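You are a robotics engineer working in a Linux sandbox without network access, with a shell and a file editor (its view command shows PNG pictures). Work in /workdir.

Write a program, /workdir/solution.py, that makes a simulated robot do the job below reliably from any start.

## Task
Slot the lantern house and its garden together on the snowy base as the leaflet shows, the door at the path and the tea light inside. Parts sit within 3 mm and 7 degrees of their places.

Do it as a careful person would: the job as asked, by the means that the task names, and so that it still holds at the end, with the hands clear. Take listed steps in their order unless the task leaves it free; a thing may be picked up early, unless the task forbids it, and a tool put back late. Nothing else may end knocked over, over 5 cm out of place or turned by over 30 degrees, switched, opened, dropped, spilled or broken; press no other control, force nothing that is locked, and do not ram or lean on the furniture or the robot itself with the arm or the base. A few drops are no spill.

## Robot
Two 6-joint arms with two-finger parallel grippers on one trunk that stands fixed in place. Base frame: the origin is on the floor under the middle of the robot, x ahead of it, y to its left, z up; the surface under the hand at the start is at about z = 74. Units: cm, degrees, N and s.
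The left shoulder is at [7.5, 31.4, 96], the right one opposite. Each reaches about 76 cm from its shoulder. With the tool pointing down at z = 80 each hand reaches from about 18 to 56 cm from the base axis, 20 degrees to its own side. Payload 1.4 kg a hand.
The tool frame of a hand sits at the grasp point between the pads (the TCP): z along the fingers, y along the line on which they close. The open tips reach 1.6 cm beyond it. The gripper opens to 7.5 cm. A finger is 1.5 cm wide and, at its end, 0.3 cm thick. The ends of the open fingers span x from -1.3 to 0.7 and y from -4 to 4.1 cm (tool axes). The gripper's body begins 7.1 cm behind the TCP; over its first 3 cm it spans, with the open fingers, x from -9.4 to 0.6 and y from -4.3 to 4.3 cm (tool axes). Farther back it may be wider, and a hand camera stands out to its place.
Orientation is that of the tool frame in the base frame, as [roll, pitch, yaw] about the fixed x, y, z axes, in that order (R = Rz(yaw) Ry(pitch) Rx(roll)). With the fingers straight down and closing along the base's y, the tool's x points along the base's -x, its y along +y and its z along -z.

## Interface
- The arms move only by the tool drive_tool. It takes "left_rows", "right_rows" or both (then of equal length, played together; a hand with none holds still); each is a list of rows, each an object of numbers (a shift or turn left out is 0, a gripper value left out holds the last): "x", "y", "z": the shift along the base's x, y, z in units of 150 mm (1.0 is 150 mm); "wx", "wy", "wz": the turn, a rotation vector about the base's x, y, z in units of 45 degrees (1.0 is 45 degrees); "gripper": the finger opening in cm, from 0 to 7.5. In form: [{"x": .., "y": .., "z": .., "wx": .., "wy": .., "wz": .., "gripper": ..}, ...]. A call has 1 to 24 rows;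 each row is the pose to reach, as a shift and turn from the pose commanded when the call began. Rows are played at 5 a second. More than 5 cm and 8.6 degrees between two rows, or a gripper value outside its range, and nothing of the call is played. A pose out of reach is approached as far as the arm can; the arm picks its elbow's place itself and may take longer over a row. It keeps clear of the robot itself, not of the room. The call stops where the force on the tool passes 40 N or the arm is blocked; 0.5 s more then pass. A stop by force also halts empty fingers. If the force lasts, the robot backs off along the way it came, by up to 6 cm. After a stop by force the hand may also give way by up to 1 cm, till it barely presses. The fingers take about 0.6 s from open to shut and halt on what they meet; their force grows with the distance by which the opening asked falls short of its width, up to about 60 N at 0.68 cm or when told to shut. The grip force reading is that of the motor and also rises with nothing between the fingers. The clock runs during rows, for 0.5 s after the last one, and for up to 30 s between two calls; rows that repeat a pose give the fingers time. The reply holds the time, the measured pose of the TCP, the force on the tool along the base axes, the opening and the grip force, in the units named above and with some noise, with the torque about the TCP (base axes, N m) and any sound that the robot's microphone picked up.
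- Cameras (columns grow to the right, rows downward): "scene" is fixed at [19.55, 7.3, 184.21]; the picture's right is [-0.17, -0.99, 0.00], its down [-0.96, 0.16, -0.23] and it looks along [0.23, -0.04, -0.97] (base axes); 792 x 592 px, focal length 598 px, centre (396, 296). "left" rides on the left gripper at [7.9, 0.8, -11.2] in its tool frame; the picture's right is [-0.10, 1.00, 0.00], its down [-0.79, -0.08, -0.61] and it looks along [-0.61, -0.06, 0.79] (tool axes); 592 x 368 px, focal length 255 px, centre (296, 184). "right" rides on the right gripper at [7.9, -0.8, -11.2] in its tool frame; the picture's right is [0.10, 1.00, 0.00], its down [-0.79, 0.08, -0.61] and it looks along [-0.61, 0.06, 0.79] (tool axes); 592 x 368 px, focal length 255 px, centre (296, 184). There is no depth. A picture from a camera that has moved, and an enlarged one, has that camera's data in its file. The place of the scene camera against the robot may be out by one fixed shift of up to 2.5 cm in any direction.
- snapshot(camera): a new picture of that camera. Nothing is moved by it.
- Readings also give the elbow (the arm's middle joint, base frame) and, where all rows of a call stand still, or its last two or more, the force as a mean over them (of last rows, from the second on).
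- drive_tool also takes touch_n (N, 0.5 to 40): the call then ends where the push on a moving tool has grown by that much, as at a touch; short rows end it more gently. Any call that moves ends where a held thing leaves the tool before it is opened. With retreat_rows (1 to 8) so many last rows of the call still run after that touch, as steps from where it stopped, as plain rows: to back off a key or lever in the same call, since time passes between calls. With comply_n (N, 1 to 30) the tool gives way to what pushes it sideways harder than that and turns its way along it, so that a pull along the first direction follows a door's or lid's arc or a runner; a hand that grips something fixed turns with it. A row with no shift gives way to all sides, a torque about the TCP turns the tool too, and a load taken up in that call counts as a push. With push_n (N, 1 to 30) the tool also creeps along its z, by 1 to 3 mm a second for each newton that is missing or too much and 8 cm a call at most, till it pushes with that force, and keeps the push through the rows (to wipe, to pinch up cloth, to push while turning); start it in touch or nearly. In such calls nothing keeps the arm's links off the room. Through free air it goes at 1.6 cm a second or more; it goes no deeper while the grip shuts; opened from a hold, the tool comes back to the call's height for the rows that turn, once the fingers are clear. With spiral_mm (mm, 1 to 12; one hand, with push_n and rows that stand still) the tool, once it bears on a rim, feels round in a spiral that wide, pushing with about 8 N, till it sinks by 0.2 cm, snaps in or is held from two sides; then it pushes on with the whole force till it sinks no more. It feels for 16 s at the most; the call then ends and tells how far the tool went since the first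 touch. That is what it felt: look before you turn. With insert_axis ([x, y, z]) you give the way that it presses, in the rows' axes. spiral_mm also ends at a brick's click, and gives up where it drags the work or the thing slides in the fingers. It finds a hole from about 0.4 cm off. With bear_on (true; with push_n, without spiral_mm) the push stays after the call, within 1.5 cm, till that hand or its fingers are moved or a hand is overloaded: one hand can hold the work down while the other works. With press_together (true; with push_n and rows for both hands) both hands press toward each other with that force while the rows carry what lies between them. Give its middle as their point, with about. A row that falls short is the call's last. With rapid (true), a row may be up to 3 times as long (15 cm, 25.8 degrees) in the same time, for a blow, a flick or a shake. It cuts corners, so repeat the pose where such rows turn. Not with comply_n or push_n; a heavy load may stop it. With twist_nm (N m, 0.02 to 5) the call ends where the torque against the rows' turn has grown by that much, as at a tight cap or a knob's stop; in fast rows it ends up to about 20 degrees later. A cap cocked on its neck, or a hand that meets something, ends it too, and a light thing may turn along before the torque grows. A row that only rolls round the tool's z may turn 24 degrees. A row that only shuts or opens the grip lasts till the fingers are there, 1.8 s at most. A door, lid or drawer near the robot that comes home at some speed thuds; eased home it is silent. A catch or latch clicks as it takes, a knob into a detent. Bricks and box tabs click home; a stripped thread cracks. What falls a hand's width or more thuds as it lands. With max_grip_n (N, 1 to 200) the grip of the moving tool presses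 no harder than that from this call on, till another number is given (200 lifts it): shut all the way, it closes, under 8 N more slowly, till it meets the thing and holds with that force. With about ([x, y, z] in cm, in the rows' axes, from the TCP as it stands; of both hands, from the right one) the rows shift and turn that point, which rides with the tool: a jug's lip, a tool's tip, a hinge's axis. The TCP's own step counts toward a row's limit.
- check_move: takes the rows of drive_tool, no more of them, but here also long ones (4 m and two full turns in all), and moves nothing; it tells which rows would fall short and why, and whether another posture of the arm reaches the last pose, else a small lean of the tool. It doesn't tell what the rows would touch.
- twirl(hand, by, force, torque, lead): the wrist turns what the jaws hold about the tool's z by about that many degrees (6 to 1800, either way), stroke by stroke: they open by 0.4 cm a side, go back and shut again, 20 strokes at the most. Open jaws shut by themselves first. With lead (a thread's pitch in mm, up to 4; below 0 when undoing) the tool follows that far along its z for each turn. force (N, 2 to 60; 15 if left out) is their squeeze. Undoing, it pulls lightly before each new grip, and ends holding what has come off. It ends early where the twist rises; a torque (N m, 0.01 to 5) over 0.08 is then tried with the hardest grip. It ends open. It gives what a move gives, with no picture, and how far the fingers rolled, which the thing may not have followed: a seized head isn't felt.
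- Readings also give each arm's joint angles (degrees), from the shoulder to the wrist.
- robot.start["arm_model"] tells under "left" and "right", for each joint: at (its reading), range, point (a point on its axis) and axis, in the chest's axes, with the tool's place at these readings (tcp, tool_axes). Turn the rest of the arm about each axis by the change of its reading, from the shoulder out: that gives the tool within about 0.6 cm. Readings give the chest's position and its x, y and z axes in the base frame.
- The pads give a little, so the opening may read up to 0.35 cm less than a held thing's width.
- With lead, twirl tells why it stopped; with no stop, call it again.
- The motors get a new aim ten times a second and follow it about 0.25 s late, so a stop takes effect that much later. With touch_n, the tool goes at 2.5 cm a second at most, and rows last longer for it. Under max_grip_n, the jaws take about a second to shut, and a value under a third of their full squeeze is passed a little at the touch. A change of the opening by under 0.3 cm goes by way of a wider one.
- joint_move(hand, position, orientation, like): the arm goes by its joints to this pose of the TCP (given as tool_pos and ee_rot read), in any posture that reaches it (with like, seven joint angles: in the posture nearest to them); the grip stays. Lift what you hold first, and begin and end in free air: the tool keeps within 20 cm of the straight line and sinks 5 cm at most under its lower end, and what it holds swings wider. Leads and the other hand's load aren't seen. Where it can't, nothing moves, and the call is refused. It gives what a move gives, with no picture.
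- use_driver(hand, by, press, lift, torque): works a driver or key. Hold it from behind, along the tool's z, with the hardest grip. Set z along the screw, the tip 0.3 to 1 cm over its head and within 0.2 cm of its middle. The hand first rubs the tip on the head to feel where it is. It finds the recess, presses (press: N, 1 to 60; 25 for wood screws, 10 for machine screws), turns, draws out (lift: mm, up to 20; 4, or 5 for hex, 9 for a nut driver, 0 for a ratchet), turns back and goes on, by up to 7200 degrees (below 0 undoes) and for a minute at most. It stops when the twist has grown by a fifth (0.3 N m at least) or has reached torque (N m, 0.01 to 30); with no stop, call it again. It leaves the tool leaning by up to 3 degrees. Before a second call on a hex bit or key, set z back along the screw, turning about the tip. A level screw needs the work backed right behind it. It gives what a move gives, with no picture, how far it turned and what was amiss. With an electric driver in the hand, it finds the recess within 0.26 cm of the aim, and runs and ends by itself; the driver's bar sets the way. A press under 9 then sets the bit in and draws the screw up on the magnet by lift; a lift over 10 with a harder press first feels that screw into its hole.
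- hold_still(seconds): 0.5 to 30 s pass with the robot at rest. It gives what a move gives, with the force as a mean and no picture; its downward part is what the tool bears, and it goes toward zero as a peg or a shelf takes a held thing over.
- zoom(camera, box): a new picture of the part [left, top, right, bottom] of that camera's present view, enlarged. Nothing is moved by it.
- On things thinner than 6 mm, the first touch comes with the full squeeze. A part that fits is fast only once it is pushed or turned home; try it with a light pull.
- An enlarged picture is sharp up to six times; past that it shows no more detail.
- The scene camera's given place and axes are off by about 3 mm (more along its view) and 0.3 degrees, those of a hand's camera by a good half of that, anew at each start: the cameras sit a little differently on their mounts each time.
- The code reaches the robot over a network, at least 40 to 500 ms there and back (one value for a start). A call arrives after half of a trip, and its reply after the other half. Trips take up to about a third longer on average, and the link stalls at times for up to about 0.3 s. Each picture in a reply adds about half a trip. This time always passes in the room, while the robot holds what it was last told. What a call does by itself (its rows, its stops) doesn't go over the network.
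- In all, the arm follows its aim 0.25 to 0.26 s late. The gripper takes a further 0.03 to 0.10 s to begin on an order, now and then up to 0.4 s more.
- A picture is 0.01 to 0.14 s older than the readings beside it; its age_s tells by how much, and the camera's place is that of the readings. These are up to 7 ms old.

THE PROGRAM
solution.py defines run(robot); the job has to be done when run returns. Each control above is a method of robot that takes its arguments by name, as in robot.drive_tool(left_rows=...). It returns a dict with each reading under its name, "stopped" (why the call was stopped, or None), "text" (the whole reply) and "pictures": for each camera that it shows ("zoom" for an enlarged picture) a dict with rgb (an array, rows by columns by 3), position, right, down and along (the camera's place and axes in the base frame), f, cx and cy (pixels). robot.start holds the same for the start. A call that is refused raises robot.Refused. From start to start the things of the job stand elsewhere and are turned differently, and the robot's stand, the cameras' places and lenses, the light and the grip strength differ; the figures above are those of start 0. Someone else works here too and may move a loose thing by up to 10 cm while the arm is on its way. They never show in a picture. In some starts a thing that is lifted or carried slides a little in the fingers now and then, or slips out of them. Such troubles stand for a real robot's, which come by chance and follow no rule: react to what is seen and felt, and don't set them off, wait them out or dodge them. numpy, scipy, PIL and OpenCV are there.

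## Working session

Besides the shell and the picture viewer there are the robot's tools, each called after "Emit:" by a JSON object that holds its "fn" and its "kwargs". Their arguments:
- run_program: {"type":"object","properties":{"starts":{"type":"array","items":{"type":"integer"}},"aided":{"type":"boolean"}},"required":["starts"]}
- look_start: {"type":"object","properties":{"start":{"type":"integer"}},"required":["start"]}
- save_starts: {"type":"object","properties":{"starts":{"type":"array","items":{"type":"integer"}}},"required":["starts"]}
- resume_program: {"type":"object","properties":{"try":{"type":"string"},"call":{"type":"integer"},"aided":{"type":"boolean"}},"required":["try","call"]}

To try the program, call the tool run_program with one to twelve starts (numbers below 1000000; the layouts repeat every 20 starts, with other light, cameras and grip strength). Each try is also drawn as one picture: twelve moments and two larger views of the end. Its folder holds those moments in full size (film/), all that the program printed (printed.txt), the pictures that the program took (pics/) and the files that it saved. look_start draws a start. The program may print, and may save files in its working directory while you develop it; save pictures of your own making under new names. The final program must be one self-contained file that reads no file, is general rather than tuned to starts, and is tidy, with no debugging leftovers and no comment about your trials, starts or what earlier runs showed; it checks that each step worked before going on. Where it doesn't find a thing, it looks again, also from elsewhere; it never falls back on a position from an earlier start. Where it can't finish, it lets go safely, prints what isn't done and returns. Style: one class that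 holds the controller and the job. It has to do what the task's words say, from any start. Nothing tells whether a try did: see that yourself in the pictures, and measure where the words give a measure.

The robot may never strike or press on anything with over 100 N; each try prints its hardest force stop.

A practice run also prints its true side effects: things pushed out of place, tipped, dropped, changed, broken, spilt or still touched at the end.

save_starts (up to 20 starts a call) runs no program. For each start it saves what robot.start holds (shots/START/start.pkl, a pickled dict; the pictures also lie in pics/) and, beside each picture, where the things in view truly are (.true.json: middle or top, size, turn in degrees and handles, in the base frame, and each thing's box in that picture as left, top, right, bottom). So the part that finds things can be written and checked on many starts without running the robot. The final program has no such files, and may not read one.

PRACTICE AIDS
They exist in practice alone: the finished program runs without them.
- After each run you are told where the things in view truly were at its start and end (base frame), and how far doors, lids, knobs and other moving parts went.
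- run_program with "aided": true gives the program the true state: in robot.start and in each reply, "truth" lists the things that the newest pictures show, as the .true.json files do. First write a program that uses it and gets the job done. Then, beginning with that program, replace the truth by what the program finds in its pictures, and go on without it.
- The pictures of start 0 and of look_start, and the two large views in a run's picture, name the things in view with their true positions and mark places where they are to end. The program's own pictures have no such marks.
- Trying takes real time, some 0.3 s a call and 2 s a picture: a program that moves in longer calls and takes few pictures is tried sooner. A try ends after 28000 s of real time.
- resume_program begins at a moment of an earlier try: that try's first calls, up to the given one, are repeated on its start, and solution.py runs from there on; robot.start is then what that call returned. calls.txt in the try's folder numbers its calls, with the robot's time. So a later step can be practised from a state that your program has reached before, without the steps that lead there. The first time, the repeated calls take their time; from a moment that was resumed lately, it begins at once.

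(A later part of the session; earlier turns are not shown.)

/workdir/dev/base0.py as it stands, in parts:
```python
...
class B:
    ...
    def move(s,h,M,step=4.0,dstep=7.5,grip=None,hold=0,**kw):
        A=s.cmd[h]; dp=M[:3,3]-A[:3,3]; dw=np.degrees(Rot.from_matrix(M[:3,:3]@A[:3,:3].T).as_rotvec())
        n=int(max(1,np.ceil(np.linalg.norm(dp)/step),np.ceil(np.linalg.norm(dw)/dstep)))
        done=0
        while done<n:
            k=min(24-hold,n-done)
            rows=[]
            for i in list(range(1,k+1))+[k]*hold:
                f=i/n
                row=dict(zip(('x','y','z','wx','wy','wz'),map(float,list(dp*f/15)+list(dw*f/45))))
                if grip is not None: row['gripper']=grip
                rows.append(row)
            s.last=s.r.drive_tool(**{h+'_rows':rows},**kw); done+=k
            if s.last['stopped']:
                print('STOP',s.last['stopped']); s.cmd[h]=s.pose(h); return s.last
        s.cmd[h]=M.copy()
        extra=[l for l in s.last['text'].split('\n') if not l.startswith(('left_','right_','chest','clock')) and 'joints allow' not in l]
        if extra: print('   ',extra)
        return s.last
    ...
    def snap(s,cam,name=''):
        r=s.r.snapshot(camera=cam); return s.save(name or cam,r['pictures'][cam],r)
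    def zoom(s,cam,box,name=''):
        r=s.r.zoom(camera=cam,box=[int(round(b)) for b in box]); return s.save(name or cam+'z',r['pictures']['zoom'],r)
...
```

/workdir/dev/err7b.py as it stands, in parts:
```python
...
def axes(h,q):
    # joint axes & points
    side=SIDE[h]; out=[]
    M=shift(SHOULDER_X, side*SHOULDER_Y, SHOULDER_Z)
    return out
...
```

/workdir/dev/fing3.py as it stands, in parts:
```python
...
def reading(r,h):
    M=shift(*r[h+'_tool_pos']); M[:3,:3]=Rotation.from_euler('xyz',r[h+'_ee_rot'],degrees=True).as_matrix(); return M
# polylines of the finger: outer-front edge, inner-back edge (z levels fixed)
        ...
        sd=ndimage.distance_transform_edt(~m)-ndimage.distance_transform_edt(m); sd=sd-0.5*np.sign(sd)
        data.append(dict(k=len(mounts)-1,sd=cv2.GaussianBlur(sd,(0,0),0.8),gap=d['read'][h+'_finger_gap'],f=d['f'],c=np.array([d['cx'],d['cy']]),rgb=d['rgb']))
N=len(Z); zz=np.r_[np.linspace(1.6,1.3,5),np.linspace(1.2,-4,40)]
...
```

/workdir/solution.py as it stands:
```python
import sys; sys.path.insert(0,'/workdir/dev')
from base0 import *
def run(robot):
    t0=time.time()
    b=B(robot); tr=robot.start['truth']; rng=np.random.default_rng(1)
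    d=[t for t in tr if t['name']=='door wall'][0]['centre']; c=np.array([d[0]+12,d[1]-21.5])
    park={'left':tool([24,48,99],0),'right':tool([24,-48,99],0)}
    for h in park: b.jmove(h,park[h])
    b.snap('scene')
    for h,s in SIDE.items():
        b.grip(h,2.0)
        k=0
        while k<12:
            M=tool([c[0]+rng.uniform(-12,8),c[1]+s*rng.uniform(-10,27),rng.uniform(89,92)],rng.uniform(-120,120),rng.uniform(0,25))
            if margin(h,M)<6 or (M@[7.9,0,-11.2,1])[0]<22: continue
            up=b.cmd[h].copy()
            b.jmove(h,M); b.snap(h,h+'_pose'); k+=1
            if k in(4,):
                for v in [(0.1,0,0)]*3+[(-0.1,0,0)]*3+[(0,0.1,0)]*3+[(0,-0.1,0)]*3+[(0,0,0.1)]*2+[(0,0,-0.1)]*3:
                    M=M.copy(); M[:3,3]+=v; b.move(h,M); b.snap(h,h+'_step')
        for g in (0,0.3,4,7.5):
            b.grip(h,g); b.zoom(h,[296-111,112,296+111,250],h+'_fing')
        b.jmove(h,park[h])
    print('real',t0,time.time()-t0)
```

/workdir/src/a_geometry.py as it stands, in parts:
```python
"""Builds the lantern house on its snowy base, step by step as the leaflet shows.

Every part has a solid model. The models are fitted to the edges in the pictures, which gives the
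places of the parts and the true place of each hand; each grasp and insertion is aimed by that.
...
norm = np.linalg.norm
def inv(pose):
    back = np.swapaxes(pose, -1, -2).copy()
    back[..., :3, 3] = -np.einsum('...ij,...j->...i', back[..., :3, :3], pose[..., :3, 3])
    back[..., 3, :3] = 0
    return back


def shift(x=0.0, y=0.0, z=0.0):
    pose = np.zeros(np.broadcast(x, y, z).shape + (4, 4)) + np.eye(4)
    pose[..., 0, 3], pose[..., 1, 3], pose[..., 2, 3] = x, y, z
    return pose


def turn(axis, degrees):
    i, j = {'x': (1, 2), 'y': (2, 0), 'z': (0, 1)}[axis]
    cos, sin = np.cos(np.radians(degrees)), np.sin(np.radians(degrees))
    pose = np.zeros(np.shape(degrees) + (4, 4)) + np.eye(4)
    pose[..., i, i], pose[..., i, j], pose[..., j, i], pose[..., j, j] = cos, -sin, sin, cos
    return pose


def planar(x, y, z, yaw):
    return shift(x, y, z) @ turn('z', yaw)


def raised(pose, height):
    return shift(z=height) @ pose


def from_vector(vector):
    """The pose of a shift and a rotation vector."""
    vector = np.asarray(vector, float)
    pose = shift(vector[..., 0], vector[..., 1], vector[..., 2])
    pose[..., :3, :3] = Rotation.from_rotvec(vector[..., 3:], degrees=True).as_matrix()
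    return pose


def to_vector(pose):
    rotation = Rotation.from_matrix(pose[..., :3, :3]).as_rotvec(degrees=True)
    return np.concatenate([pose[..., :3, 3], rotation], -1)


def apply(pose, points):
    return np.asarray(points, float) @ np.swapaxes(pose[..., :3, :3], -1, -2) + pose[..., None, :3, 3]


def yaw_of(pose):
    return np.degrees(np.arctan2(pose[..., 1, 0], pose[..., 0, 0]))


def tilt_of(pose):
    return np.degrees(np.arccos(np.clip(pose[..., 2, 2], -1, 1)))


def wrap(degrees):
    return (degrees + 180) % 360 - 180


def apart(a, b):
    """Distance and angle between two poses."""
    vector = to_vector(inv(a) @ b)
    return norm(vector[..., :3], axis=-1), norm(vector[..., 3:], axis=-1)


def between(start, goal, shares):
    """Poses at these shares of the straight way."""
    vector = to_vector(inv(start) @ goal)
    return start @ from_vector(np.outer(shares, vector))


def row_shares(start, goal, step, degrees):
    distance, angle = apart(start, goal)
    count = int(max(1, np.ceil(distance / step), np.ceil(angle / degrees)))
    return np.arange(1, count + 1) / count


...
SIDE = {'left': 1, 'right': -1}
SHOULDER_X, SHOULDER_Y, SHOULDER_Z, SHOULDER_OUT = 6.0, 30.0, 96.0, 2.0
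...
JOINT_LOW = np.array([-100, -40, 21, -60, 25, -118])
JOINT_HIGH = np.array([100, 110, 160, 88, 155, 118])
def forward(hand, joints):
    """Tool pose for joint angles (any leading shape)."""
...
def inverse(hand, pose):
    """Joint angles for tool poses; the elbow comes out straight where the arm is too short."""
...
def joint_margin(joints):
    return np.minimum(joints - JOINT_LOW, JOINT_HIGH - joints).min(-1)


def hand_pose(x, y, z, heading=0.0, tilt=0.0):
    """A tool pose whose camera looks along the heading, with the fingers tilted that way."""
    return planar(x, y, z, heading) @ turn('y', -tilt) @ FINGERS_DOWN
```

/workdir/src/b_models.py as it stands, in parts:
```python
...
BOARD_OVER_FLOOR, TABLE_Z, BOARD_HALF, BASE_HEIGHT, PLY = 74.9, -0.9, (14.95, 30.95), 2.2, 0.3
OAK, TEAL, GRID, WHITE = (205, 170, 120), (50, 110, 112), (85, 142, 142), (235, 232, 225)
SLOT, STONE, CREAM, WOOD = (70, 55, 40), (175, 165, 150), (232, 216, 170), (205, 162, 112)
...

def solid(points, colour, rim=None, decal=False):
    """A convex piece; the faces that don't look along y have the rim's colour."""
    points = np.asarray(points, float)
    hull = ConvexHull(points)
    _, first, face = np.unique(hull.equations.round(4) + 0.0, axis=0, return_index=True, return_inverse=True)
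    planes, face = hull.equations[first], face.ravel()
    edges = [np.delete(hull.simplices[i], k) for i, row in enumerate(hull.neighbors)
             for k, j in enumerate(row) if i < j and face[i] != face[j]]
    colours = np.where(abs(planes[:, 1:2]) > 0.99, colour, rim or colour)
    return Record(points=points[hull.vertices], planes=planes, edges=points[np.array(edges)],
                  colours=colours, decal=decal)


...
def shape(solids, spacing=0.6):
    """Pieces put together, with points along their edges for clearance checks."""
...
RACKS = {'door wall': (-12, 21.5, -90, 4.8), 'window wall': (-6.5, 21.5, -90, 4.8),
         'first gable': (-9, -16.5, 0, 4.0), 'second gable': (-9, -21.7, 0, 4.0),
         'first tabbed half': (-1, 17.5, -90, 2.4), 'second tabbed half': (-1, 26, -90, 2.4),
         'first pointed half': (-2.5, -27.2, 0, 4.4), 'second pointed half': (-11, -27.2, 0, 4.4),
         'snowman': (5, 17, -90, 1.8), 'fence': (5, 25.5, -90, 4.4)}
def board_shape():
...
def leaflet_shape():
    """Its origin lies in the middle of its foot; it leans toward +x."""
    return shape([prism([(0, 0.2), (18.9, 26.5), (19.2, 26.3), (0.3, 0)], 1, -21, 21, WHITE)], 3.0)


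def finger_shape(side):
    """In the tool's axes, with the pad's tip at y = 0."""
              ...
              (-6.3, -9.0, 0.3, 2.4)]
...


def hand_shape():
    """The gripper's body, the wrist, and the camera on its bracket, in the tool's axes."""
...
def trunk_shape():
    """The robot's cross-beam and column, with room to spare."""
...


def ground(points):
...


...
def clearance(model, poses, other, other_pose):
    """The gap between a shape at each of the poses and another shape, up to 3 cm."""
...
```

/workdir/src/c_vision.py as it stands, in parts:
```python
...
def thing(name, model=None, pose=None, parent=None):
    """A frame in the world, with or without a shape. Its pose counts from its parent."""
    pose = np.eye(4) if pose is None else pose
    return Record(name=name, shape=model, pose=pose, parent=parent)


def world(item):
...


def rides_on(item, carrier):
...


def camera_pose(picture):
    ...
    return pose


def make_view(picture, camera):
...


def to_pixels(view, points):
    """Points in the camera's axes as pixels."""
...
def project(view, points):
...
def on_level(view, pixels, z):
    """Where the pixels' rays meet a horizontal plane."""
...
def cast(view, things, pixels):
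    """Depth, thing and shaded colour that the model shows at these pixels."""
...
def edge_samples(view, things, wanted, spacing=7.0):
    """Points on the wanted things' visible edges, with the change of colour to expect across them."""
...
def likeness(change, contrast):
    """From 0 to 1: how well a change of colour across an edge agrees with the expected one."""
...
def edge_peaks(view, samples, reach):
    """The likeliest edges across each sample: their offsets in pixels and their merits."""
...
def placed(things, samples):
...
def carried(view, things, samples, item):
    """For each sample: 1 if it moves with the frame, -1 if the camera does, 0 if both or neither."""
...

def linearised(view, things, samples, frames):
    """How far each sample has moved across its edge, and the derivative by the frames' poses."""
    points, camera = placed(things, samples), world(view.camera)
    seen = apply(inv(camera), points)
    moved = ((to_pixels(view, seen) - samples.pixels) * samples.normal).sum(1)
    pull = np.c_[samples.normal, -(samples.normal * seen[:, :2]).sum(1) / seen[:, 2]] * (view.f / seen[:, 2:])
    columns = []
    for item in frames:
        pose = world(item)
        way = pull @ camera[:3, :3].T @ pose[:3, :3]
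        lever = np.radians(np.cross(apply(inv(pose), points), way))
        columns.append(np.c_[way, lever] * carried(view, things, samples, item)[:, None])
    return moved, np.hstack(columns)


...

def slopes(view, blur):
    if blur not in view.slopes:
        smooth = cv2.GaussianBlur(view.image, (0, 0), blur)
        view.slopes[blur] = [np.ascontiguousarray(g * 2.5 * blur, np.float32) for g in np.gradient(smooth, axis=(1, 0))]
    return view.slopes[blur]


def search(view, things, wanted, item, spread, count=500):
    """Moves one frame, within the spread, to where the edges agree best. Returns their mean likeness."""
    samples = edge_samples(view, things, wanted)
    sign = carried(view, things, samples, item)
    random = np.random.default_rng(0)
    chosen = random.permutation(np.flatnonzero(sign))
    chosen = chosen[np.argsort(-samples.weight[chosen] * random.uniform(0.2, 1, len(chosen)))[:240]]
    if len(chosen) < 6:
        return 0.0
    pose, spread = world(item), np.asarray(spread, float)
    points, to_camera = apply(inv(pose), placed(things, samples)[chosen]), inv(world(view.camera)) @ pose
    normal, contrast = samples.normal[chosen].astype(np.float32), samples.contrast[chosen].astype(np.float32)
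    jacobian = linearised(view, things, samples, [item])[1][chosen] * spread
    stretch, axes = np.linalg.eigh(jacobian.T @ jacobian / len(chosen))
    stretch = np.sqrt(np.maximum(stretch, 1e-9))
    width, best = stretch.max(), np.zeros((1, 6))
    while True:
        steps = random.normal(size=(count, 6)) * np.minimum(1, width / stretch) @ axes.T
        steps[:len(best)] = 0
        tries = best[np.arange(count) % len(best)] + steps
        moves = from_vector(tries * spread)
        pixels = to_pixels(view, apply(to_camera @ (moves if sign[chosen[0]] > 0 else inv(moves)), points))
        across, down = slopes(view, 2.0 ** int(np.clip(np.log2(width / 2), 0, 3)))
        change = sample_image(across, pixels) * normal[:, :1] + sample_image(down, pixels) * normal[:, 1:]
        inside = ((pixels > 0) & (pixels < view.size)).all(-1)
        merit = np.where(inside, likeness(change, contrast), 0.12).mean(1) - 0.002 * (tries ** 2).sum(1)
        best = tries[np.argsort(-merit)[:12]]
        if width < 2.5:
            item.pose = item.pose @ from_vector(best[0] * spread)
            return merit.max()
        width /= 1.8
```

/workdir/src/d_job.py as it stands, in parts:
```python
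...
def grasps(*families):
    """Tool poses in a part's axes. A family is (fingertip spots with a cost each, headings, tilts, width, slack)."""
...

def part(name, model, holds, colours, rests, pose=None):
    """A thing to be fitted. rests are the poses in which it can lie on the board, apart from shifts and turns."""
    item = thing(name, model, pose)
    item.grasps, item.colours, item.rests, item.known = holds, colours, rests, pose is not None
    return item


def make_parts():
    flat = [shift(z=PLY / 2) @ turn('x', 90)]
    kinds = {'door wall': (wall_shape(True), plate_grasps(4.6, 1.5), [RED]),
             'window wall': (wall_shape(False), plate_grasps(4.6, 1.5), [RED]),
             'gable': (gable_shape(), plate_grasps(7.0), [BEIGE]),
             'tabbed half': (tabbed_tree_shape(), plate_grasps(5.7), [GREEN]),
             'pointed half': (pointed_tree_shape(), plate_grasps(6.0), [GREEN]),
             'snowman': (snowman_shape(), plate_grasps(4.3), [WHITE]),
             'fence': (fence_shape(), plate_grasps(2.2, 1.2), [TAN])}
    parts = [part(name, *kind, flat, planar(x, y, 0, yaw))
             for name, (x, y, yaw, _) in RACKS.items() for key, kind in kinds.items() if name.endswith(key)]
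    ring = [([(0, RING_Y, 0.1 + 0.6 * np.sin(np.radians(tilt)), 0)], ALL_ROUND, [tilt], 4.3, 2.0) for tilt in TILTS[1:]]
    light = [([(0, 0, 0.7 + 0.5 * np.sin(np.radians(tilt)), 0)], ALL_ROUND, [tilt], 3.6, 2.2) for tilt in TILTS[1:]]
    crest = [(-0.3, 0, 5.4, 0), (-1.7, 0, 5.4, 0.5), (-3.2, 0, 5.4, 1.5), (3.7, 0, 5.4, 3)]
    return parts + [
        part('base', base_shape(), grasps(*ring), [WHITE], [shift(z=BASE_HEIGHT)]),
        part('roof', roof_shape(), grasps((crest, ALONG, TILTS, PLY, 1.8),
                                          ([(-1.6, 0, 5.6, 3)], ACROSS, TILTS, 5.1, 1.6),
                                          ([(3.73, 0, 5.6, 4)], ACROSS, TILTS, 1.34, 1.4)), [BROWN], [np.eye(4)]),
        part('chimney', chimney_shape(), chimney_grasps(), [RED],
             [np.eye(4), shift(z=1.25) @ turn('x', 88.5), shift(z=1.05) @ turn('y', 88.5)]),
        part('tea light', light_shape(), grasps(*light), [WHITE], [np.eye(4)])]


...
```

```bash
cd /workdir; python3 - <<'E'
s=open('/workdir/src/b_models.py').read()
a=s.index("OAK, TEAL, GRID"); b=s.index("def solid")
s=s[:a]+'''OAK, TEAL, GRID, WHITE = (207, 180, 142), (50, 97, 97), (85, 130, 128), (235, 229, 220)
SLOT, STONE, CREAM, WOOD = (70, 55, 40), (175, 165, 150), (232, 216, 170), (205, 168, 120)
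RED, GREEN, BEIGE, BROWN = (155, 56, 48), (54, 90, 52), (190, 176, 142), (130, 90, 70)
TAN, BLACK, FLAME = (145, 106, 72), (50, 50, 50), (240, 160, 50)


'''+s[b:]
open('/workdir/src/b_models.py','w').write(s)

s=open('/workdir/src/c_vision.py').read()
a=s.index("def linearised"); b=s.index("def slopes")
s=s[:a]+'''def freedom(item, spread, pivot=None):
    """How far a frame may be off: standard deviations of its shift and turn, in the pivot's axes."""
    pivot = np.eye(4) if pivot is None else inv(world(item)) @ pivot
    return Record(item=item, pivot=pivot, spread=np.maximum(spread, 1e-3), expected=item.pose @ pivot)


def nudge(free, step):
    free.item.pose = free.item.pose @ free.pivot @ from_vector(step) @ inv(free.pivot)


def linearised(view, things, samples, freedoms):
    """How far each sample has moved across its edge, and the derivative by the frames' poses."""
    points, camera = placed(things, samples), world(view.camera)
    seen = apply(inv(camera), points)
    moved = ((to_pixels(view, seen) - samples.pixels) * samples.normal).sum(1)
    pull = np.c_[samples.normal, -(samples.normal * seen[:, :2]).sum(1) / seen[:, 2]] * (view.f / seen[:, 2:])
    columns = []
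    for free in freedoms:
        pose = world(free.item) @ free.pivot
        way = pull @ camera[:3, :3].T @ pose[:3, :3]
        lever = np.radians(np.cross(apply(inv(pose), points), way))
        columns.append(np.c_[way, lever] * carried(view, things, samples, free.item)[:, None])
    return moved, np.hstack(columns)


def refine(views, things, wanted, freedoms, reaches=(10, 4)):
    """Fits the free frames to the edges. Notes on each wanted thing the amount of its edges in view and the
    share that agree. Returns the covariance of the frames."""
    stiffness = 1 / np.concatenate([free.spread for free in freedoms]) ** 2
    for reach in reaches:
        sets = [(view, edge_samples(view, things, wanted)) for view in views]
        sets = [(view, samples, *edge_peaks(view, samples, reach)) for view, samples in sets if len(samples.owner)]
        for width in np.r_[np.geomspace(reach * 0.6, 1.0, 7), 1.0]:
            normal = np.diag(stiffness)
            gradient = -stiffness * np.concatenate([to_vector(inv(free.expected) @ free.item.pose @ free.pivot)
                                                    for free in freedoms])
            agree, total = np.zeros(len(things)), np.zeros(len(things))
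            for view, samples, offsets, merits in sets:
                moved, jacobian = linearised(view, things, samples, freedoms)
                noise = np.hypot(0.7, 0.012 * view.f / samples.depth)
                loose = np.sqrt(jacobian ** 2 @ (1 / stiffness))
                scale = np.hypot(noise, np.minimum(width, 2 * loose))[:, None]
                miss = offsets - moved[:, None]
                votes = merits ** 2 / (1 + (miss / scale) ** 2 / 2) ** 2
                best = votes.argmax(1)[:, None]
                miss, vote, merit = (np.take_along_axis(a, best, 1)[:, 0] for a in (miss, votes, merits))
                weight = vote * samples.weight / noise ** 2
                normal = normal + jacobian.T @ (jacobian * weight[:, None])
                gradient += jacobian.T @ (weight * miss)
                good = (merit > 0.25) & (abs(miss) < 1 + noise)
                agree += np.bincount(samples.owner, samples.weight * good, len(things))
                total += np.bincount(samples.owner, samples.weight, len(things))
            for free, change in zip(freedoms, np.linalg.solve(normal, gradient).reshape(-1, 6)):
                nudge(free, change)
    for item, good, amount in zip(things, agree, total):
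        if any(item is other for other in wanted):
            item.share, item.amount = good / max(amount, 1e-6), amount
    return np.linalg.inv(normal)


'''+s[b:]
s=s.replace('''def search(view, things, wanted, item, spread, count=500):
    """Moves one frame, within the spread, to where the edges agree best. Returns their mean likeness."""
    samples = edge_samples(view, things, wanted)
    sign = carried(view, things, samples, item)''','''def search(view, things, wanted, free, count=500):
    """Moves one frame, within its freedom, to where the edges agree best. Returns their mean likeness."""
    samples = edge_samples(view, things, wanted)
    sign = carried(view, things, samples, free.item)''')
s=s.replace("pose, spread = world(item), np.asarray(spread, float)","pose, spread = world(free.item) @ free.pivot, free.spread").replace("samples, [item])[1][chosen]","samples, [free])[1][chosen]").replace("            item.pose = item.pose @ from_vector(best[0] * spread)\n","            nudge(free, best[0] * spread)\n")
s=s.replace("return Record(name=name, shape=model, pose=pose, parent=parent)","return Record(name=name, shape=model, pose=pose, parent=parent, share=0.0, amount=0.0)")
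s+='''

def colour_angle(a, b):
    cos = (a * np.asarray(b, float)).sum(-1) / (norm(a, axis=-1) * norm(b, axis=-1) + 1e-6)
    return np.arccos(np.clip(cos, -1, 1))


def balanced_colours(view):
    """Every other pixel with its colour, balanced so that the board has its usual one."""
    rgb = cv2.resize(view.rgb, None, fx=0.5, fy=0.5, interpolation=cv2.INTER_AREA)
    pixels = np.indices(rgb.shape[:2])[::-1].reshape(2, -1).T * 2 + 1.0
    rgb = rgb.reshape(-1, 3)
    board = colour_angle(rgb, TEAL) < 0.12
    return pixels, rgb * (TEAL / np.median(rgb[board], 0) if board.sum() > 200 else 1)


def spot_map(points, weights, cell=0.5, half=110):
    """Sums the weights on a level grid; returns it with the coordinate of each row and column."""
    edges = np.arange(-half, half + cell, cell)
    grid = np.histogram2d(points[:, 0], points[:, 1], (edges, edges), weights=weights)[0]
    return grid.astype(np.float32), edges[:-1] + cell / 2


def board_sighting(view):
    """Roughly where the board lies in this view: the place that covers most of its colour and least table."""
    pixels, rgb = balanced_colours(view)
    points = on_level(view, pixels, 0)
    area = norm(points - world(view.camera)[:3, 3], axis=1).clip(0, 70) ** 3
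    votes = area * (1.0 * (colour_angle(rgb, TEAL) < 0.1) - (colour_angle(rgb, OAK) < 0.06)) * (rgb.sum(1) > 120)
    trials = []
    for yaw in range(-30, 31, 2):
        grid, axis = spot_map(apply(turn('z', -yaw), points), votes)
        cover = ndimage.uniform_filter(grid, [int(4 * half) for half in BOARD_HALF], mode='constant')
        row, column = np.mean(np.nonzero(cover >= cover.max() - 0.002 * abs(cover.max())), 1).round().astype(int)
        trials.append((cover.max(), turn('z', yaw) @ shift(axis[row], axis[column])))
    return max(trials, key=lambda trial: trial[0])[1]


def sightings(view, things, item, blind, on_table):
    """The likeliest spots of the item: patches of its colour that the known things don't account for."""
    pixels, rgb = balanced_colours(view)
    own = colour_angle(rgb, item.colour)
    candidate = (own < 0.11) & (rgb.sum(1) > 0.3 * sum(item.colour))
    pixels, rgb, own = pixels[candidate], rgb[candidate], own[candidate]
    _, owner, expected = cast(view, things, pixels)
    hidden = np.isin(owner, [i for i, other in enumerate(things) if any(other is b for b in blind)])
    size = item.shape.high - item.shape.low
    points = on_level(view, pixels, min(size[1:]) / 2)
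    points = points[(own + 0.02 < colour_angle(rgb, expected)) & ~hidden & on_table(points)]
    grid, axis = spot_map(points, (2 * norm(points - world(view.camera)[:3, 3], axis=1) / view.f) ** 2)
    width = max(size) / 1.5
    smooth = cv2.GaussianBlur(grid, (0, 0), width) * 2 * np.pi * width ** 2
    peaks = np.argwhere((smooth == ndimage.maximum_filter(smooth, 7)) & (smooth > 0.03 * max(size) ** 2))
    return axis[peaks[np.argsort(-smooth[tuple(peaks.T)])[:3]]]


def middle(item):
    return apply(world(item), [(item.shape.low + item.shape.high) / 2])[0]


def lying(item, spot, yaw, rest):
    """The item's pose when it rests with its middle over the spot."""
    centre = apply(rest, [(item.shape.low + item.shape.high) / 2])[0]
    return planar(*spot, ground(np.asarray(spot)), yaw) @ shift(-centre[0], -centre[1]) @ rest


def upright_freedom(item, slide, rise, rock, spin):
    return freedom(item, [slide, slide, rise, rock, rock, spin], shift(*middle(item)))


def evidence(item):
    return item.amount * (2 * item.share - 1)


def recognise(views, things, item, spot):
    """Tries the item at the spot in all its rests and turns, and leaves it in the pose that fits best."""
    slide = 0.25 + 0.1 * max(item.shape.high - item.shape.low)
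    trials = []
    for rest in item.rests:
        for yaw in item.turns:
            item.pose = lying(item, spot, yaw, rest)
            merit = search(views[-1], things, [item], upright_freedom(item, slide, 0.2, item.rock, 10), 200)
            trials.append((merit, item.pose))
    fits = []
    for _, item.pose in sorted(trials, key=lambda trial: -trial[0])[:5]:
        search(views[-1], things, [item], upright_freedom(item, slide / 3, 0.2, item.rock, 4), 300)
        refine(views, things, [item], [upright_freedom(item, 0.5, 0.3, item.rock, 5)], (6, 4))
        fits.append((evidence(item), item.pose, item.share, item.amount))
    _, item.pose, item.share, item.amount = max(fits, key=lambda fit: fit[0])


def zoom_box(view, points, most=4.0):
    """The part of the picture, in its own proportions, that holds the points."""
    pixels = project(view, points).clip(0, view.size)
    size = view.size * np.clip(((pixels.max(0) - pixels.min(0) + 16) / view.size).max(), 1 / most, 0.6)
    corner = np.clip((pixels.max(0) + pixels.min(0) - size) / 2, 0, view.size - size)
    return [int(value) for value in (*corner, *(corner + size))]
'''
open('/workdir/src/c_vision.py','w').write(s)

s=open('/workdir/src/d_job.py').read()
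s=s.replace('''def part(name, model, holds, colours, rests, pose=None):
    """A thing to be fitted. rests are the poses in which it can lie on the board, apart from shifts and turns."""
    item = thing(name, model, pose)
    item.grasps, item.colours, item.rests, item.known = holds, colours, rests, pose is not None
    return item
''','''def part(name, model, holds, colour, rests, rock=3.0, turns=range(0, 360, 30), pose=None):
    """A thing to be fitted. It can lie in each of the rests, turned any way, and rocked by about so many degrees."""
    item = thing(name, model, pose)
    item.grasps, item.colour, item.rests, item.rock, item.turns = holds, colour, rests, rock, turns
    item.known = pose is not None
    return item
''')
for c in 'RED BEIGE GREEN WHITE TAN BROWN'.split(): s=s.replace(f'[{c}]',c)
s=s.replace("part(name, *kind, flat, planar(x, y, 0, yaw))","part(name, *kind, flat, pose=planar(x, y, 0, yaw))").replace("[shift(z=BASE_HEIGHT)])","[shift(z=BASE_HEIGHT)], 0.01)").replace("BROWN, [np.eye(4)])","BROWN, [np.eye(4)], 4)").replace("WHITE, [np.eye(4)])","WHITE, [np.eye(4)], 10, [0])")
open('/workdir/src/d_job.py','w').write(s)
E
cat > src/e_control.py <<'E'

# ------------------------------------------------------------------------------- the controller

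# What is unknown of each arm: its joints' zeros, their passing play, and the pose of its shoulder.
JOINT_ZEROS, JOINT_PLAY = [1.5, 1.0, 1.5, 3.5, 2.0, 2.0], [0.12, 0.12, 0.18, 0.25, 0.25, 0.15]
SHOULDER_POSE, STAND_POSE, JITTER = [1.2, 0.4, 0.6, 0.4, 0.9, 0.1], [3.0, 3.0, 3.0], np.repeat([0.03, 0.08], 3)
# Hand poses in the robot's frame, for the left side: x, y, z, heading, tilt.
PARK = (23, 47, 100, 0, 5)
OUTLOOKS = [(33, 18, 106, -10, 25), (31, 22, 101, -50, 5), (47, 16, 102, 0, 25), (40, 30, 102, -70, 15),
            (38, 8, 102, 50, 15)]
GRIP_FORCE, FIT, NO_WAY = 35, 0.5, 1e3


class Builder:
    """Holds the robot, what is known of the things around it, and the job."""

    def __init__(self, robot):
        self.robot, self.reply = robot, robot.start
        self.errors = np.zeros(39)
        self.doubt = np.diag(np.square(STAND_POSE + 2 * (JOINT_ZEROS + JOINT_PLAY + SHOULDER_POSE)))
        self.board, self.trunk = thing('board', board_shape()), thing('trunk', trunk_shape())
        self.leaflet = thing('leaflet', leaflet_shape(), shift(20, 0, TABLE_Z))
        self.parts = {item.name: item for item in make_parts()}
        self.base = self.parts['base']
        self.arms = [self.make_arm(hand, 3 + 18 * i) for i, hand in enumerate(SIDE)]
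        self.done = []
        self.update_arms()

    def make_arm(self, hand, first):
        tool = thing(hand + ' hand', hand_shape())
        mount = inv(self.reading(hand)) @ camera_pose(self.reply['pictures'][hand])
        return Record(hand=hand, first=first, tool=tool, mount=mount, camera=thing('camera', None, mount, tool),
                      fingers=[thing('finger', finger_shape(side), parent=tool) for side in (1, -1)],
                      command=self.reading(hand), read=self.reading(hand), gap=0.0, load=None, parked=False)

    # ---- where the hands truly are

    def reading(self, hand):
        pose = shift(*self.reply[hand + '_tool_pos'])
        pose[:3, :3] = Rotation.from_euler('xyz', self.reply[hand + '_ee_rot'], degrees=True).as_matrix()
        return pose

    @staticmethod
    def arm_errors(arm, errors):
        """The true place of the arm's foot, and what is to be added to its joint readings."""
        own = errors[..., arm.first:arm.first + 18]
        shoulder = shift(SHOULDER_X, SIDE[arm.hand] * SHOULDER_Y, SHOULDER_Z)
        stand = planar(errors[..., 0], errors[..., 1], -BOARD_OVER_FLOOR, errors[..., 2])
        return stand @ shoulder @ from_vector(own[..., 12:]) @ inv(shoulder), own[..., :6] + own[..., 6:12]

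    def true_pose(self, arm, joints, errors=None):
        foot, offsets = self.arm_errors(arm, self.errors if errors is None else errors)
        return foot @ forward(arm.hand, joints + offsets)

    def joints_for(self, arm, poses):
        foot, offsets = self.arm_errors(arm, self.errors)
        return inverse(arm.hand, inv(foot) @ poses) - offsets

    def margin(self, arm, poses):
        """Degrees to spare in the joints at these poses."""
        joints = self.joints_for(arm, poses)
        true_elbow = joints[..., 2] + self.arm_errors(arm, self.errors)[1][2]
        return np.minimum(joint_margin(joints), true_elbow - JOINT_LOW[2])

    def aim(self, arm):
        return self.true_pose(arm, inverse(arm.hand, arm.command))

    def update_arms(self):
        self.trunk.pose = planar(*self.errors[:2], -BOARD_OVER_FLOOR, self.errors[2])
        for arm in self.arms:
            arm.gap = self.reply[arm.hand + '_finger_gap']
            arm.tool.pose = self.true_pose(arm, inverse(arm.hand, arm.read))
            for finger, side in zip(arm.fingers, (1, -1)):
                finger.pose = shift(y=side * arm.gap / 2)

    def sensitivity(self, arm):
        """The predicted pose of the hand and its derivative by the errors."""
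        steps = np.vstack([np.zeros(39), np.eye(39) * 0.01])
        poses = self.true_pose(arm, inverse(arm.hand, arm.read), self.errors + steps)
        return poses[0], to_vector(inv(poses[0]) @ poses[1:]).T / 0.01

    def hand_freedom(self, arm):
        slope = self.sensitivity(arm)[1]
        return freedom(arm.tool, 1.3 * np.hypot(np.sqrt(np.diag(slope @ self.doubt @ slope.T)), JITTER))

    def learn(self, arm, covariance):
        """Corrects the arm's errors by the pose in which the hand has just been seen (a Kalman step)."""
        before = self.errors
        for _ in range(3):
            predicted, slope = self.sensitivity(arm)
            miss = to_vector(inv(predicted) @ arm.tool.pose) + slope @ (self.errors - before)
            gain = self.doubt @ slope.T @ np.linalg.inv(slope @ self.doubt @ slope.T + covariance + np.diag(JITTER ** 2))
            self.errors = before + gain @ miss
        self.doubt = self.doubt - gain @ slope @ self.doubt

    def forget_play(self, arm, distance):
        play, keep = np.arange(arm.first + 6, arm.first + 12), np.ones(39)
        keep[play] = np.exp(-0.1 - distance / 12)
        self.errors, self.doubt = self.errors * keep, self.doubt * np.outer(keep, keep)
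        self.doubt[play, play] += (1 - keep[play] ** 2) * np.square(JOINT_PLAY)

    # ---- moving

    def call(self, arm, rows, **options):
        self.reply = self.robot.drive_tool(**{arm.hand + '_rows': rows}, **options)
        for each in self.arms:
            each.read = self.reading(each.hand)
        self.update_arms()
        return self.reply['stopped']

    def play(self, arm, joints, **options):
        """Drives through these joint angles, one row each. Returns why it stopped, if it did."""
        commands = forward(arm.hand, joints)
        self.forget_play(arm, apart(arm.command, commands[-1])[0])
        arm.parked = False
        for chunk in np.array_split(commands, (len(commands) + 23) // 24):
            steps = np.c_[(chunk - arm.command)[:, :3, 3] / 15, to_vector(chunk @ inv(arm.command))[:, 3:] / 45]
            stopped = self.call(arm, [dict(zip(('x', 'y', 'z', 'wx', 'wy', 'wz'), row)) for row in steps.tolist()], **options)
            arm.command = arm.read if stopped or 'out of reach' in self.reply['text'] else chunk[-1]
            if stopped:
                return stopped
        return None

    def move(self, arm, goal, step=1.0, **options):
        """Goes straight to a true pose, by that many cm a row."""
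        start = self.aim(arm)
        joints = self.joints_for(arm, between(start, goal, row_shares(start, goal, step, 3 * step)))
        return self.play(arm, joints.clip(JOINT_LOW, JOINT_HIGH), **options)

    def swing(self, arm, goal):
        """Goes evenly in the joints to these angles."""
        fine = np.linspace(inverse(arm.hand, arm.command), goal, 21)
        poses = forward(arm.hand, fine)
        distance, angle = apart(poses[:-1], poses[1:])
        count = int(np.ceil(20 * max(distance.max() / 3.0, angle.max() / 7.5, 1e-3)))
        return self.play(arm, np.linspace(fine[0], goal, count + 1)[1:])

    def set_fingers(self, arm, opening, force=GRIP_FORCE):
        return self.call(arm, [{'gripper': float(min(opening, 7.5))}], max_grip_n=force)

    def things(self):
        hands = [piece for arm in self.arms for piece in [arm.tool] + arm.fingers]
        return hands + [item for item in self.parts.values() if item.known] + [self.board, self.leaflet, self.trunk]

    def obstacles(self, arm, *besides):
        return [item for item in self.things()
                if not rides_on(item, arm.tool) and not any(item is other for other in besides)]

    @staticmethod
    def room(bodies, others):
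        """The least gap between the bodies, each a shape with a series of poses, and the others or the table."""
        gaps = [apply(poses, model.corners)[..., 2].min(1) - TABLE_Z for model, poses in bodies]
        gaps += [clearance(model, poses, other.shape, world(other)) for model, poses in bodies for other in others]
        return np.min(gaps, 0)

    @staticmethod
    def hand_bodies(arm, poses, gap):
        return [(arm.tool.shape, poses)] + [(finger.shape, poses @ shift(y=side * gap / 2))
                                            for finger, side in zip(arm.fingers, (1, -1))]

    def moving_bodies(self, arm, poses):
        load = [(arm.load.shape, poses @ arm.load.pose)] if arm.load else []
        return self.hand_bodies(arm, poses, arm.gap) + load

    def travel(self, arm, goal):
        """Takes the hand to a true pose over everything in the way. Returns why it stopped, if it did."""
        for other in self.arms:
            if other is not arm:
                self.park(other)
        ends = np.array([self.aim(arm), goal])
        lowest = np.min([apply(poses, model.corners)[..., 2].min(1) for model, poses in self.moving_bodies(arm, ends)], 0)
        distance, angle = apart(*ends)
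        best = (-np.inf, None)
        for level in ((0,) if distance < 3 and angle < 15 else ()) + (10.5, 14.5, 18, 22):
            over = self.joints_for(arm, raised(ends, np.maximum(level - lowest, 0))).clip(JOINT_LOW + 1, JOINT_HIGH - 1)
            corners = np.array([inverse(arm.hand, arm.command), *over, self.joints_for(arm, goal)])
            poses = self.true_pose(arm, np.vstack([np.linspace(a, b, count) for a, b, count
                                                   in zip(corners, corners[1:], (6, 30, 6))]))
            gaps = self.room(self.moving_bodies(arm, poses), self.obstacles(arm))
            need = np.minimum(np.minimum(*[gap + 0.15 * apart(end, poses)[0] for gap, end in zip(gaps[[0, -1]], ends)]), 1.8)
            best = max(best, ((gaps - need).min(), corners), key=lambda trial: trial[0])
            if best[0] > -0.3:
                break
        if best[0] < -1.5:
            raise RuntimeError(f'the {arm.hand} hand has no free way')
        for before, corner in zip(best[1], best[1][1:]):
            stopped = abs(corner - before).max() > 0.3 and self.swing(arm, corner)
            if stopped:
                return stopped
        return None

    def own_side(self, arm, x, y, z, heading, tilt):
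        return hand_pose(x, SIDE[arm.hand] * y, z, SIDE[arm.hand] * heading, tilt)

    def park(self, arm):
        if not arm.parked:
            arm.parked = True
            self.travel(arm, self.true_pose(arm, inverse(arm.hand, self.own_side(arm, *PARK))))
            arm.parked = True

    # ---- looking

    def picture(self, arm, box=None):
        if box is not None:
            return make_view(self.robot.zoom(camera=arm.hand, box=box)['pictures']['zoom'], arm.camera)
        picture = self.robot.snapshot(camera=arm.hand)['pictures'][arm.hand]
        arm.read = camera_pose(picture) @ inv(arm.mount)
        self.update_arms()
        return make_view(picture, arm.camera)

    def fit_camera(self, arm):
        """Finds how the camera sits on the hand, from the outline of the fingers."""
        self.set_fingers(arm, 7.5)
        wide = self.picture(arm)
        views = [wide, self.picture(arm, zoom_box(wide, apply(arm.tool.pose, [(0, -5, 1.6), (0, 5, 1.6)])))]
        things, free = [arm.tool] + arm.fingers, freedom(arm.camera, [0.25] * 3 + [0.2] * 3)
        search(wide, things, arm.fingers, free, 1000)
        refine(views, things, arm.fingers, [free], (8, 4, 3))

    def landmarks(self):
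        return [self.board] + [item for item in self.parts.values() if item.known]

    def look(self, arm, loose=(), close_up=None):
        """Takes pictures and fits the hand's pose, and that of the loose things, to them. Returns the views."""
        views = [self.picture(arm)]
        if close_up is not None:
            views.append(self.picture(arm, zoom_box(views[0], close_up)))
        self.register(arm, views, [self.freedom_of(item) for item in loose])
        return views

    def register(self, arm, views, freedoms):
        things, wanted, hand = self.things(), self.landmarks(), self.hand_freedom(arm)
        if hand.spread[3:].max() > 0.8:
            search(views[0], things, wanted, hand, 3000)
        covariance = refine(views[:1], things, wanted, [hand] + freedoms, (8, 4))
        if len(views) > 1:
            covariance = refine(views, things, wanted, [hand] + freedoms, (8, 4))
        agreed = sum(item.share * item.amount for item in wanted)
        if agreed < 0.55 * sum(item.amount for item in wanted) and self.board.share < 0.6 or agreed < 30:
            self.update_arms()
            return False
        self.learn(arm, covariance[:6, :6])
        return True

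    def freedom_of(self, item):
        if any(item is arm.load for arm in self.arms):
            return freedom(item, [0.1, 0.05, 0.1, 1.0, 1.5, 1.0], world(item.parent) @ shift(z=1.2))
        if item is self.base:
            return upright_freedom(item, 0.2, 0, 0, 0.7)
        if item.name in RACKS and tilt_of(world(item)) < 20:
            return freedom(item, [0.1, 0.05, 0.1 if item.parent else 0.02, 2.0, 0.5, 1.0])
        return upright_freedom(item, 0.3, 0.15, 2.0, 3.0)

    def on_table(self, points):
        ahead = apply(inv(self.trunk.pose), points)[:, 0]
        before_leaflet = apply(inv(self.leaflet.pose), points)
        return ((ahead > 18.5) & (abs(points[:, 0]) < 35) & (abs(points[:, 1]) < 48)
                & ((before_leaflet[:, 0] < 0.5) | (abs(before_leaflet[:, 1]) > 21)))

    def detect(self, arm, view, item):
        """Searches the present view for a thing whose place is not known."""
        item.known, item.parent = False, None
        others = self.things()
        blind = [other for other in others if other.shape and not any(other is mark for mark in self.landmarks())]
        for spot in sightings(view, others, item, blind, self.on_table):
            item.pose, views = lying(item, spot, 0, item.rests[0]), [view]
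            if item is not self.base:
                reach = 0.8 * max(item.shape.high - item.shape.low)
                views.append(self.picture(arm, zoom_box(view, middle(item) + reach * np.r_[np.eye(3), -np.eye(3)], 5)))
            recognise(views, others + [item], item, spot)
            if item.share > 0.55 and item.amount > 25:
                item.known = True
                return True
        return False

    def outlooks(self):
        """Visits the places from which the table can be seen, and gives the arm and its view at each."""
        for place in OUTLOOKS:
            for arm in self.arms:
                self.travel(arm, self.true_pose(arm, inverse(arm.hand, self.own_side(arm, *place))))
                view = self.picture(arm)
                if self.register(arm, [view], [self.freedom_of(self.base)] if self.base.known else []):
                    yield arm, view

    def find_board(self):
        """Sets the world's frame by the board, and finds the leaflet behind it."""
        for arm in self.arms:
            joints = inverse(arm.hand, arm.command)
            self.swing(arm, np.r_[inverse(arm.hand, self.own_side(arm, *PARK))[0], joints[1:]])
            self.swing(arm, inverse(arm.hand, self.own_side(arm, *PARK)))
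            arm.parked = True
        for place in OUTLOOKS:
            for arm in self.arms:
                self.swing(arm, inverse(arm.hand, self.own_side(arm, *place)))
                view = self.picture(arm)
                stand = inv(board_sighting(view)) @ self.trunk.pose
                self.errors[:3] = *stand[:2, 3], yaw_of(stand)
                self.update_arms()
                self.fit_camera(arm)
                if self.register(arm, [view], []):
                    search(view, self.things(), [self.leaflet], freedom(self.leaflet, [2.5, 4, 0, 0, 0, 8]), 2000)
                    refine([view], self.things(), [self.leaflet], [freedom(self.leaflet, [1, 1, 0, 0, 0, 2])])
                    return arm, view
                self.swing(arm, inverse(arm.hand, self.own_side(arm, *PARK)))
        raise RuntimeError('the board was not found')

    def survey(self):
        first, view = self.find_board()
        for item in self.parts.values():
            if not item.known:
                self.detect(first, view, item)
        for arm in self.arms:
            if arm is not first:
                self.fit_camera(arm)
        for count, (arm, view) in enumerate(self.outlooks()):
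            for item in self.parts.values():
                if not item.known:
                    self.detect(arm, view, item)
            if count >= 3 and all(item.known for item in self.parts.values()):
                return
E
cat > dev/hooks.py <<'E'

# ---- dev hooks
import time, pickle, json, os, traceback
np.set_printoptions(precision=2,suppress=True,linewidth=220)
TRUTH={}
class Tap:
    def __init__(s,r): s.r=r; s.start=r.start; s.Refused=r.Refused; s.n=0; s.pics=0; s.note(r.start)
    def note(s,rep):
        if rep.get('truth'):
            seen={}
            for t in rep['truth']: seen.setdefault(t['name'],[]).append(t)
            TRUTH.update(seen)
        if 'clock' in rep: s.clock=rep['clock']
    def __getattr__(s,k):
        f=getattr(s.r,k)
        def g(**kw):
            rep=f(**kw); s.n+=1; s.pics+=k in('snapshot','zoom'); s.note(rep)
            if k=='drive_tool':
                extra=[l for l in rep['text'].split('\n') if l.strip() and not l.startswith(('left_','right_','chest','clock')) and 'joints allow' not in l]
                if extra or rep['stopped']: log('   !',rep['stopped'],extra)
            return rep
        return g
LOG=open('log.txt','w'); T0=time.time(); TAP=None
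def log(*a): print('%4.0f c%d'%(time.time()-T0,TAP.n if TAP else 0),*a,file=LOG,flush=True)
def overlay(view,things,wanted,k=1,spacing=5):
    s=edge_samples(view,things,wanted,spacing)
    im=cv2.resize(np.clip(view.rgb,0,255).astype(np.uint8),None,fx=k,fy=k,interpolation=cv2.INTER_CUBIC)
    if len(s.owner):
        off,mer=edge_peaks(view,s,4); good=((mer>0.25)&(abs(off)<1+np.hypot(.7,.012*view.f/s.depth)[:,None])).any(1)
        for p,g in zip(s.pixels,good): cv2.circle(im,tuple(int(v) for v in np.round((p*k-0.5)*16)),14,(0,255,0) if g else (255,0,255),-1,cv2.LINE_AA,4)
    return im
def dump(b,views,tag,extra=()):
    th=b.things()+[e for e in extra if not e.known]; want=[t for t in th if t is not b.trunk and 'hand' not in t.name]
    im=np.hstack([overlay(v,th,want,1.5) for v in views])
    cv2.imwrite('o%03d_%s.jpg'%(TAP.n,tag.replace(' ','_')),im[...,::-1],[1,88])
def state(b,views,tag):
    d={k:v for k,v in vars(b).items() if k not in('robot','reply')}; d['reply']={k:v for k,v in b.reply.items() if k not in('pictures',)}
    vs=[Record(camera=v.camera,f=v.f,centre=v.centre,rgb=v.rgb.astype(np.uint8)) for v in views]
    import gzip; pickle.dump((d,vs,dict(TRUTH)),gzip.open('s%03d_%s.pk'%(TAP.n,tag.replace(' ','_')),'wb',1))
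KEY={'base':'snowy base','tea light':'battery tea light','roof':'folded roof','fence':'picket fence','gable':'gable wall','tabbed half':'tabbed tree half','pointed half':'pointed tree half','leaflet':'lantern house leaflet'}
BOARD={}
def truth_frame(robot):
    tr=robot.start.get('truth')
    if not tr: return
    g=lambda n:[t for t in tr if n in t['name']]
    b=g('board')[0]; yaw=b['yaw']+90
    if g('door') and len(g('gable'))==2:
        v=np.array(g('door')[0]['centre'][:2])-np.mean([t['centre'][:2] for t in g('gable')],0); yaw=np.degrees(np.arctan2(v[1],v[0])-np.arctan2(40.6,-3))
    BOARD['pose']=planar(*b['centre'][:2],74.9,yaw)
def versus(item):
    if not BOARD: return ''
    n=item.name.replace('first ','').replace('second ',''); L=TRUTH.get(KEY.get(n,n),[])
    if not L: return 'no truth'
    c=middle(item); P=apply(inv(BOARD['pose']),[t['centre'] for t in L]); i=norm(P-c,axis=1).argmin(); t=L[i]
    return 'err %s yaw %.1f/%.1f tilt %.1f/%s'%(c-P[i],yaw_of(world(item)),wrap(t['yaw']-yaw_of(BOARD['pose'])),tilt_of(world(item)),t['tilt'])
def patch(name,after):
    f=getattr(Builder,name)
    def g(self,*a,**k):
        t=time.time(); r=f(self,*a,**k); after(self,r,time.time()-t,*a,**k); return r
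    setattr(Builder,name,g)
_reg=Builder.register
def register(self,arm,views,freedoms):
    t=time.time(); p=arm.tool.pose.copy(); sp=self.hand_freedom(arm).spread
    if SAVE: state(self,views,'reg')
    r=_reg(self,arm,views,freedoms)
    log('  reg',arm.hand,r,to_vector(inv(p)@arm.tool.pose),'sp %.2f %.2f'%(sp[:3].max(),sp[3:].max()),'board %.2f/%d'%(self.board.share,self.board.amount),'%.1fs'%(time.time()-t))
    for f in freedoms: log('      ',f.item.name,'%.2f/%d'%(f.item.share,f.item.amount),to_vector(inv(f.expected)@f.item.pose@f.pivot),versus(f.item))
    dump(self,views,'reg'); return r
Builder.register=register
_rec=recognise
def recognise(views,things,item,spot):
    t=time.time()
    if SAVE: state(B,views,'rec_'+item.name)
    _rec(views,things,item,spot); log('  recognise',item.name,spot,'%.2f/%d'%(item.share,item.amount),versus(item),'%.1fs'%(time.time()-t)); dump(B,views,'rec_'+item.name,[item])
patch('fit_camera',lambda s,r,t,arm:log('camera',arm.hand,to_vector(arm.camera.pose@inv(arm.mount)),[round(f.share,2) for f in arm.fingers]))
SAVE=True
def begin(robot):
    global TAP,B
    truth_frame(robot); TAP=Tap(robot); B=Builder(TAP); return B
E
cat > dev/make.sh <<'E'
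#!/bin/bash
cd /workdir; cat src/a_geometry.py src/b_models.py src/c_vision.py src/d_job.py src/e_control.py $(ls src/f_*.py 2>/dev/null) dev/hooks.py $1 > solution.py; python3 -m pyflakes solution.py 2>/dev/null | head; python3 -c "import ast;ast.parse(open('solution.py').read())"
E
chmod +x dev/make.sh
cat > dev/run_survey.py <<'E'
def run(robot):
    b=begin(robot)
    try: b.survey()
    except Exception: log(traceback.format_exc()); print('EXC')
    for it in list(b.parts.values())[-4:]+[b.leaflet]: log('END',it.name,getattr(it,'known',1),'%.2f'%it.share,versus(it))
    if BOARD: log('stand',b.errors[:3],to_vector(inv(BOARD['pose']))[[0,1,5]])
    log('errors',b.errors[3:21],b.errors[21:]); state(b,[],'end')
E
dev/make.sh dev/run_survey.py; cd /tmp; python3 - <<'E'
import pickle,sys
exec(open('/workdir/solution.py').read())
class R:
    Refused=Exception; start=pickle.load(open('/workdir/shots/0/start.pkl','rb'))
t=time.time(); b=begin(R()); print(time.time()-t)
for p in [PARK]+OUTLOOKS:
    q=inverse('left',b.own_side(b.arms[0],*p)); print(p,q,joint_margin(q))
print([(k,len(v.shape.skin),len(v.grasps.cost)) for k,v in b.parts.items()],len(b.arms[0].tool.shape.skin),len(b.arms[0].fingers[0].shape.skin),len(b.board.shape.skin),len(b.trunk.shape.skin))
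E
```

```text
0.21441984176635742
(23, 47, 100, 0, 5) [-40.46  -3.13 102.42  76.9   86.76 -40.35] 11.101963787578029
(33, 18, 106, -10, 25) [25.54 -5.52 92.23 69.1  96.5  14.15] 18.903513746810404
(31, 22, 101, -50, 5) [ 20.86   2.51  94.54  78.58  87.57 -29.04] 9.424701528898225
(47, 16, 102, 0, 25) [20.24 24.42 66.36 65.59 98.41 18.48] 22.41357579848426
(40, 30, 102, -70, 15) [ -0.09  14.45  77.89  82.45  75.92 -69.44] 5.547886834966505
(38, 8, 102, 50, 15) [ 34.59  28.29  58.54  91.72 104.93  84.4 ] -3.719104827245758
[('door wall', 230, 36), ('window wall', 230, 36), ('first gable', 194, 12), ('second gable', 194, 12), ('first tabbed half', 162, 12), ('second tabbed half', 162, 12), ('first pointed half', 158, 12), ('second pointed half', 158, 12), ('snowman', 116, 12), ('fence', 248, 36), ('base', 232, 120), ('roof', 369, 72), ('chimney', 103, 48), ('tea light', 122, 120)] 287 156 105 264
```

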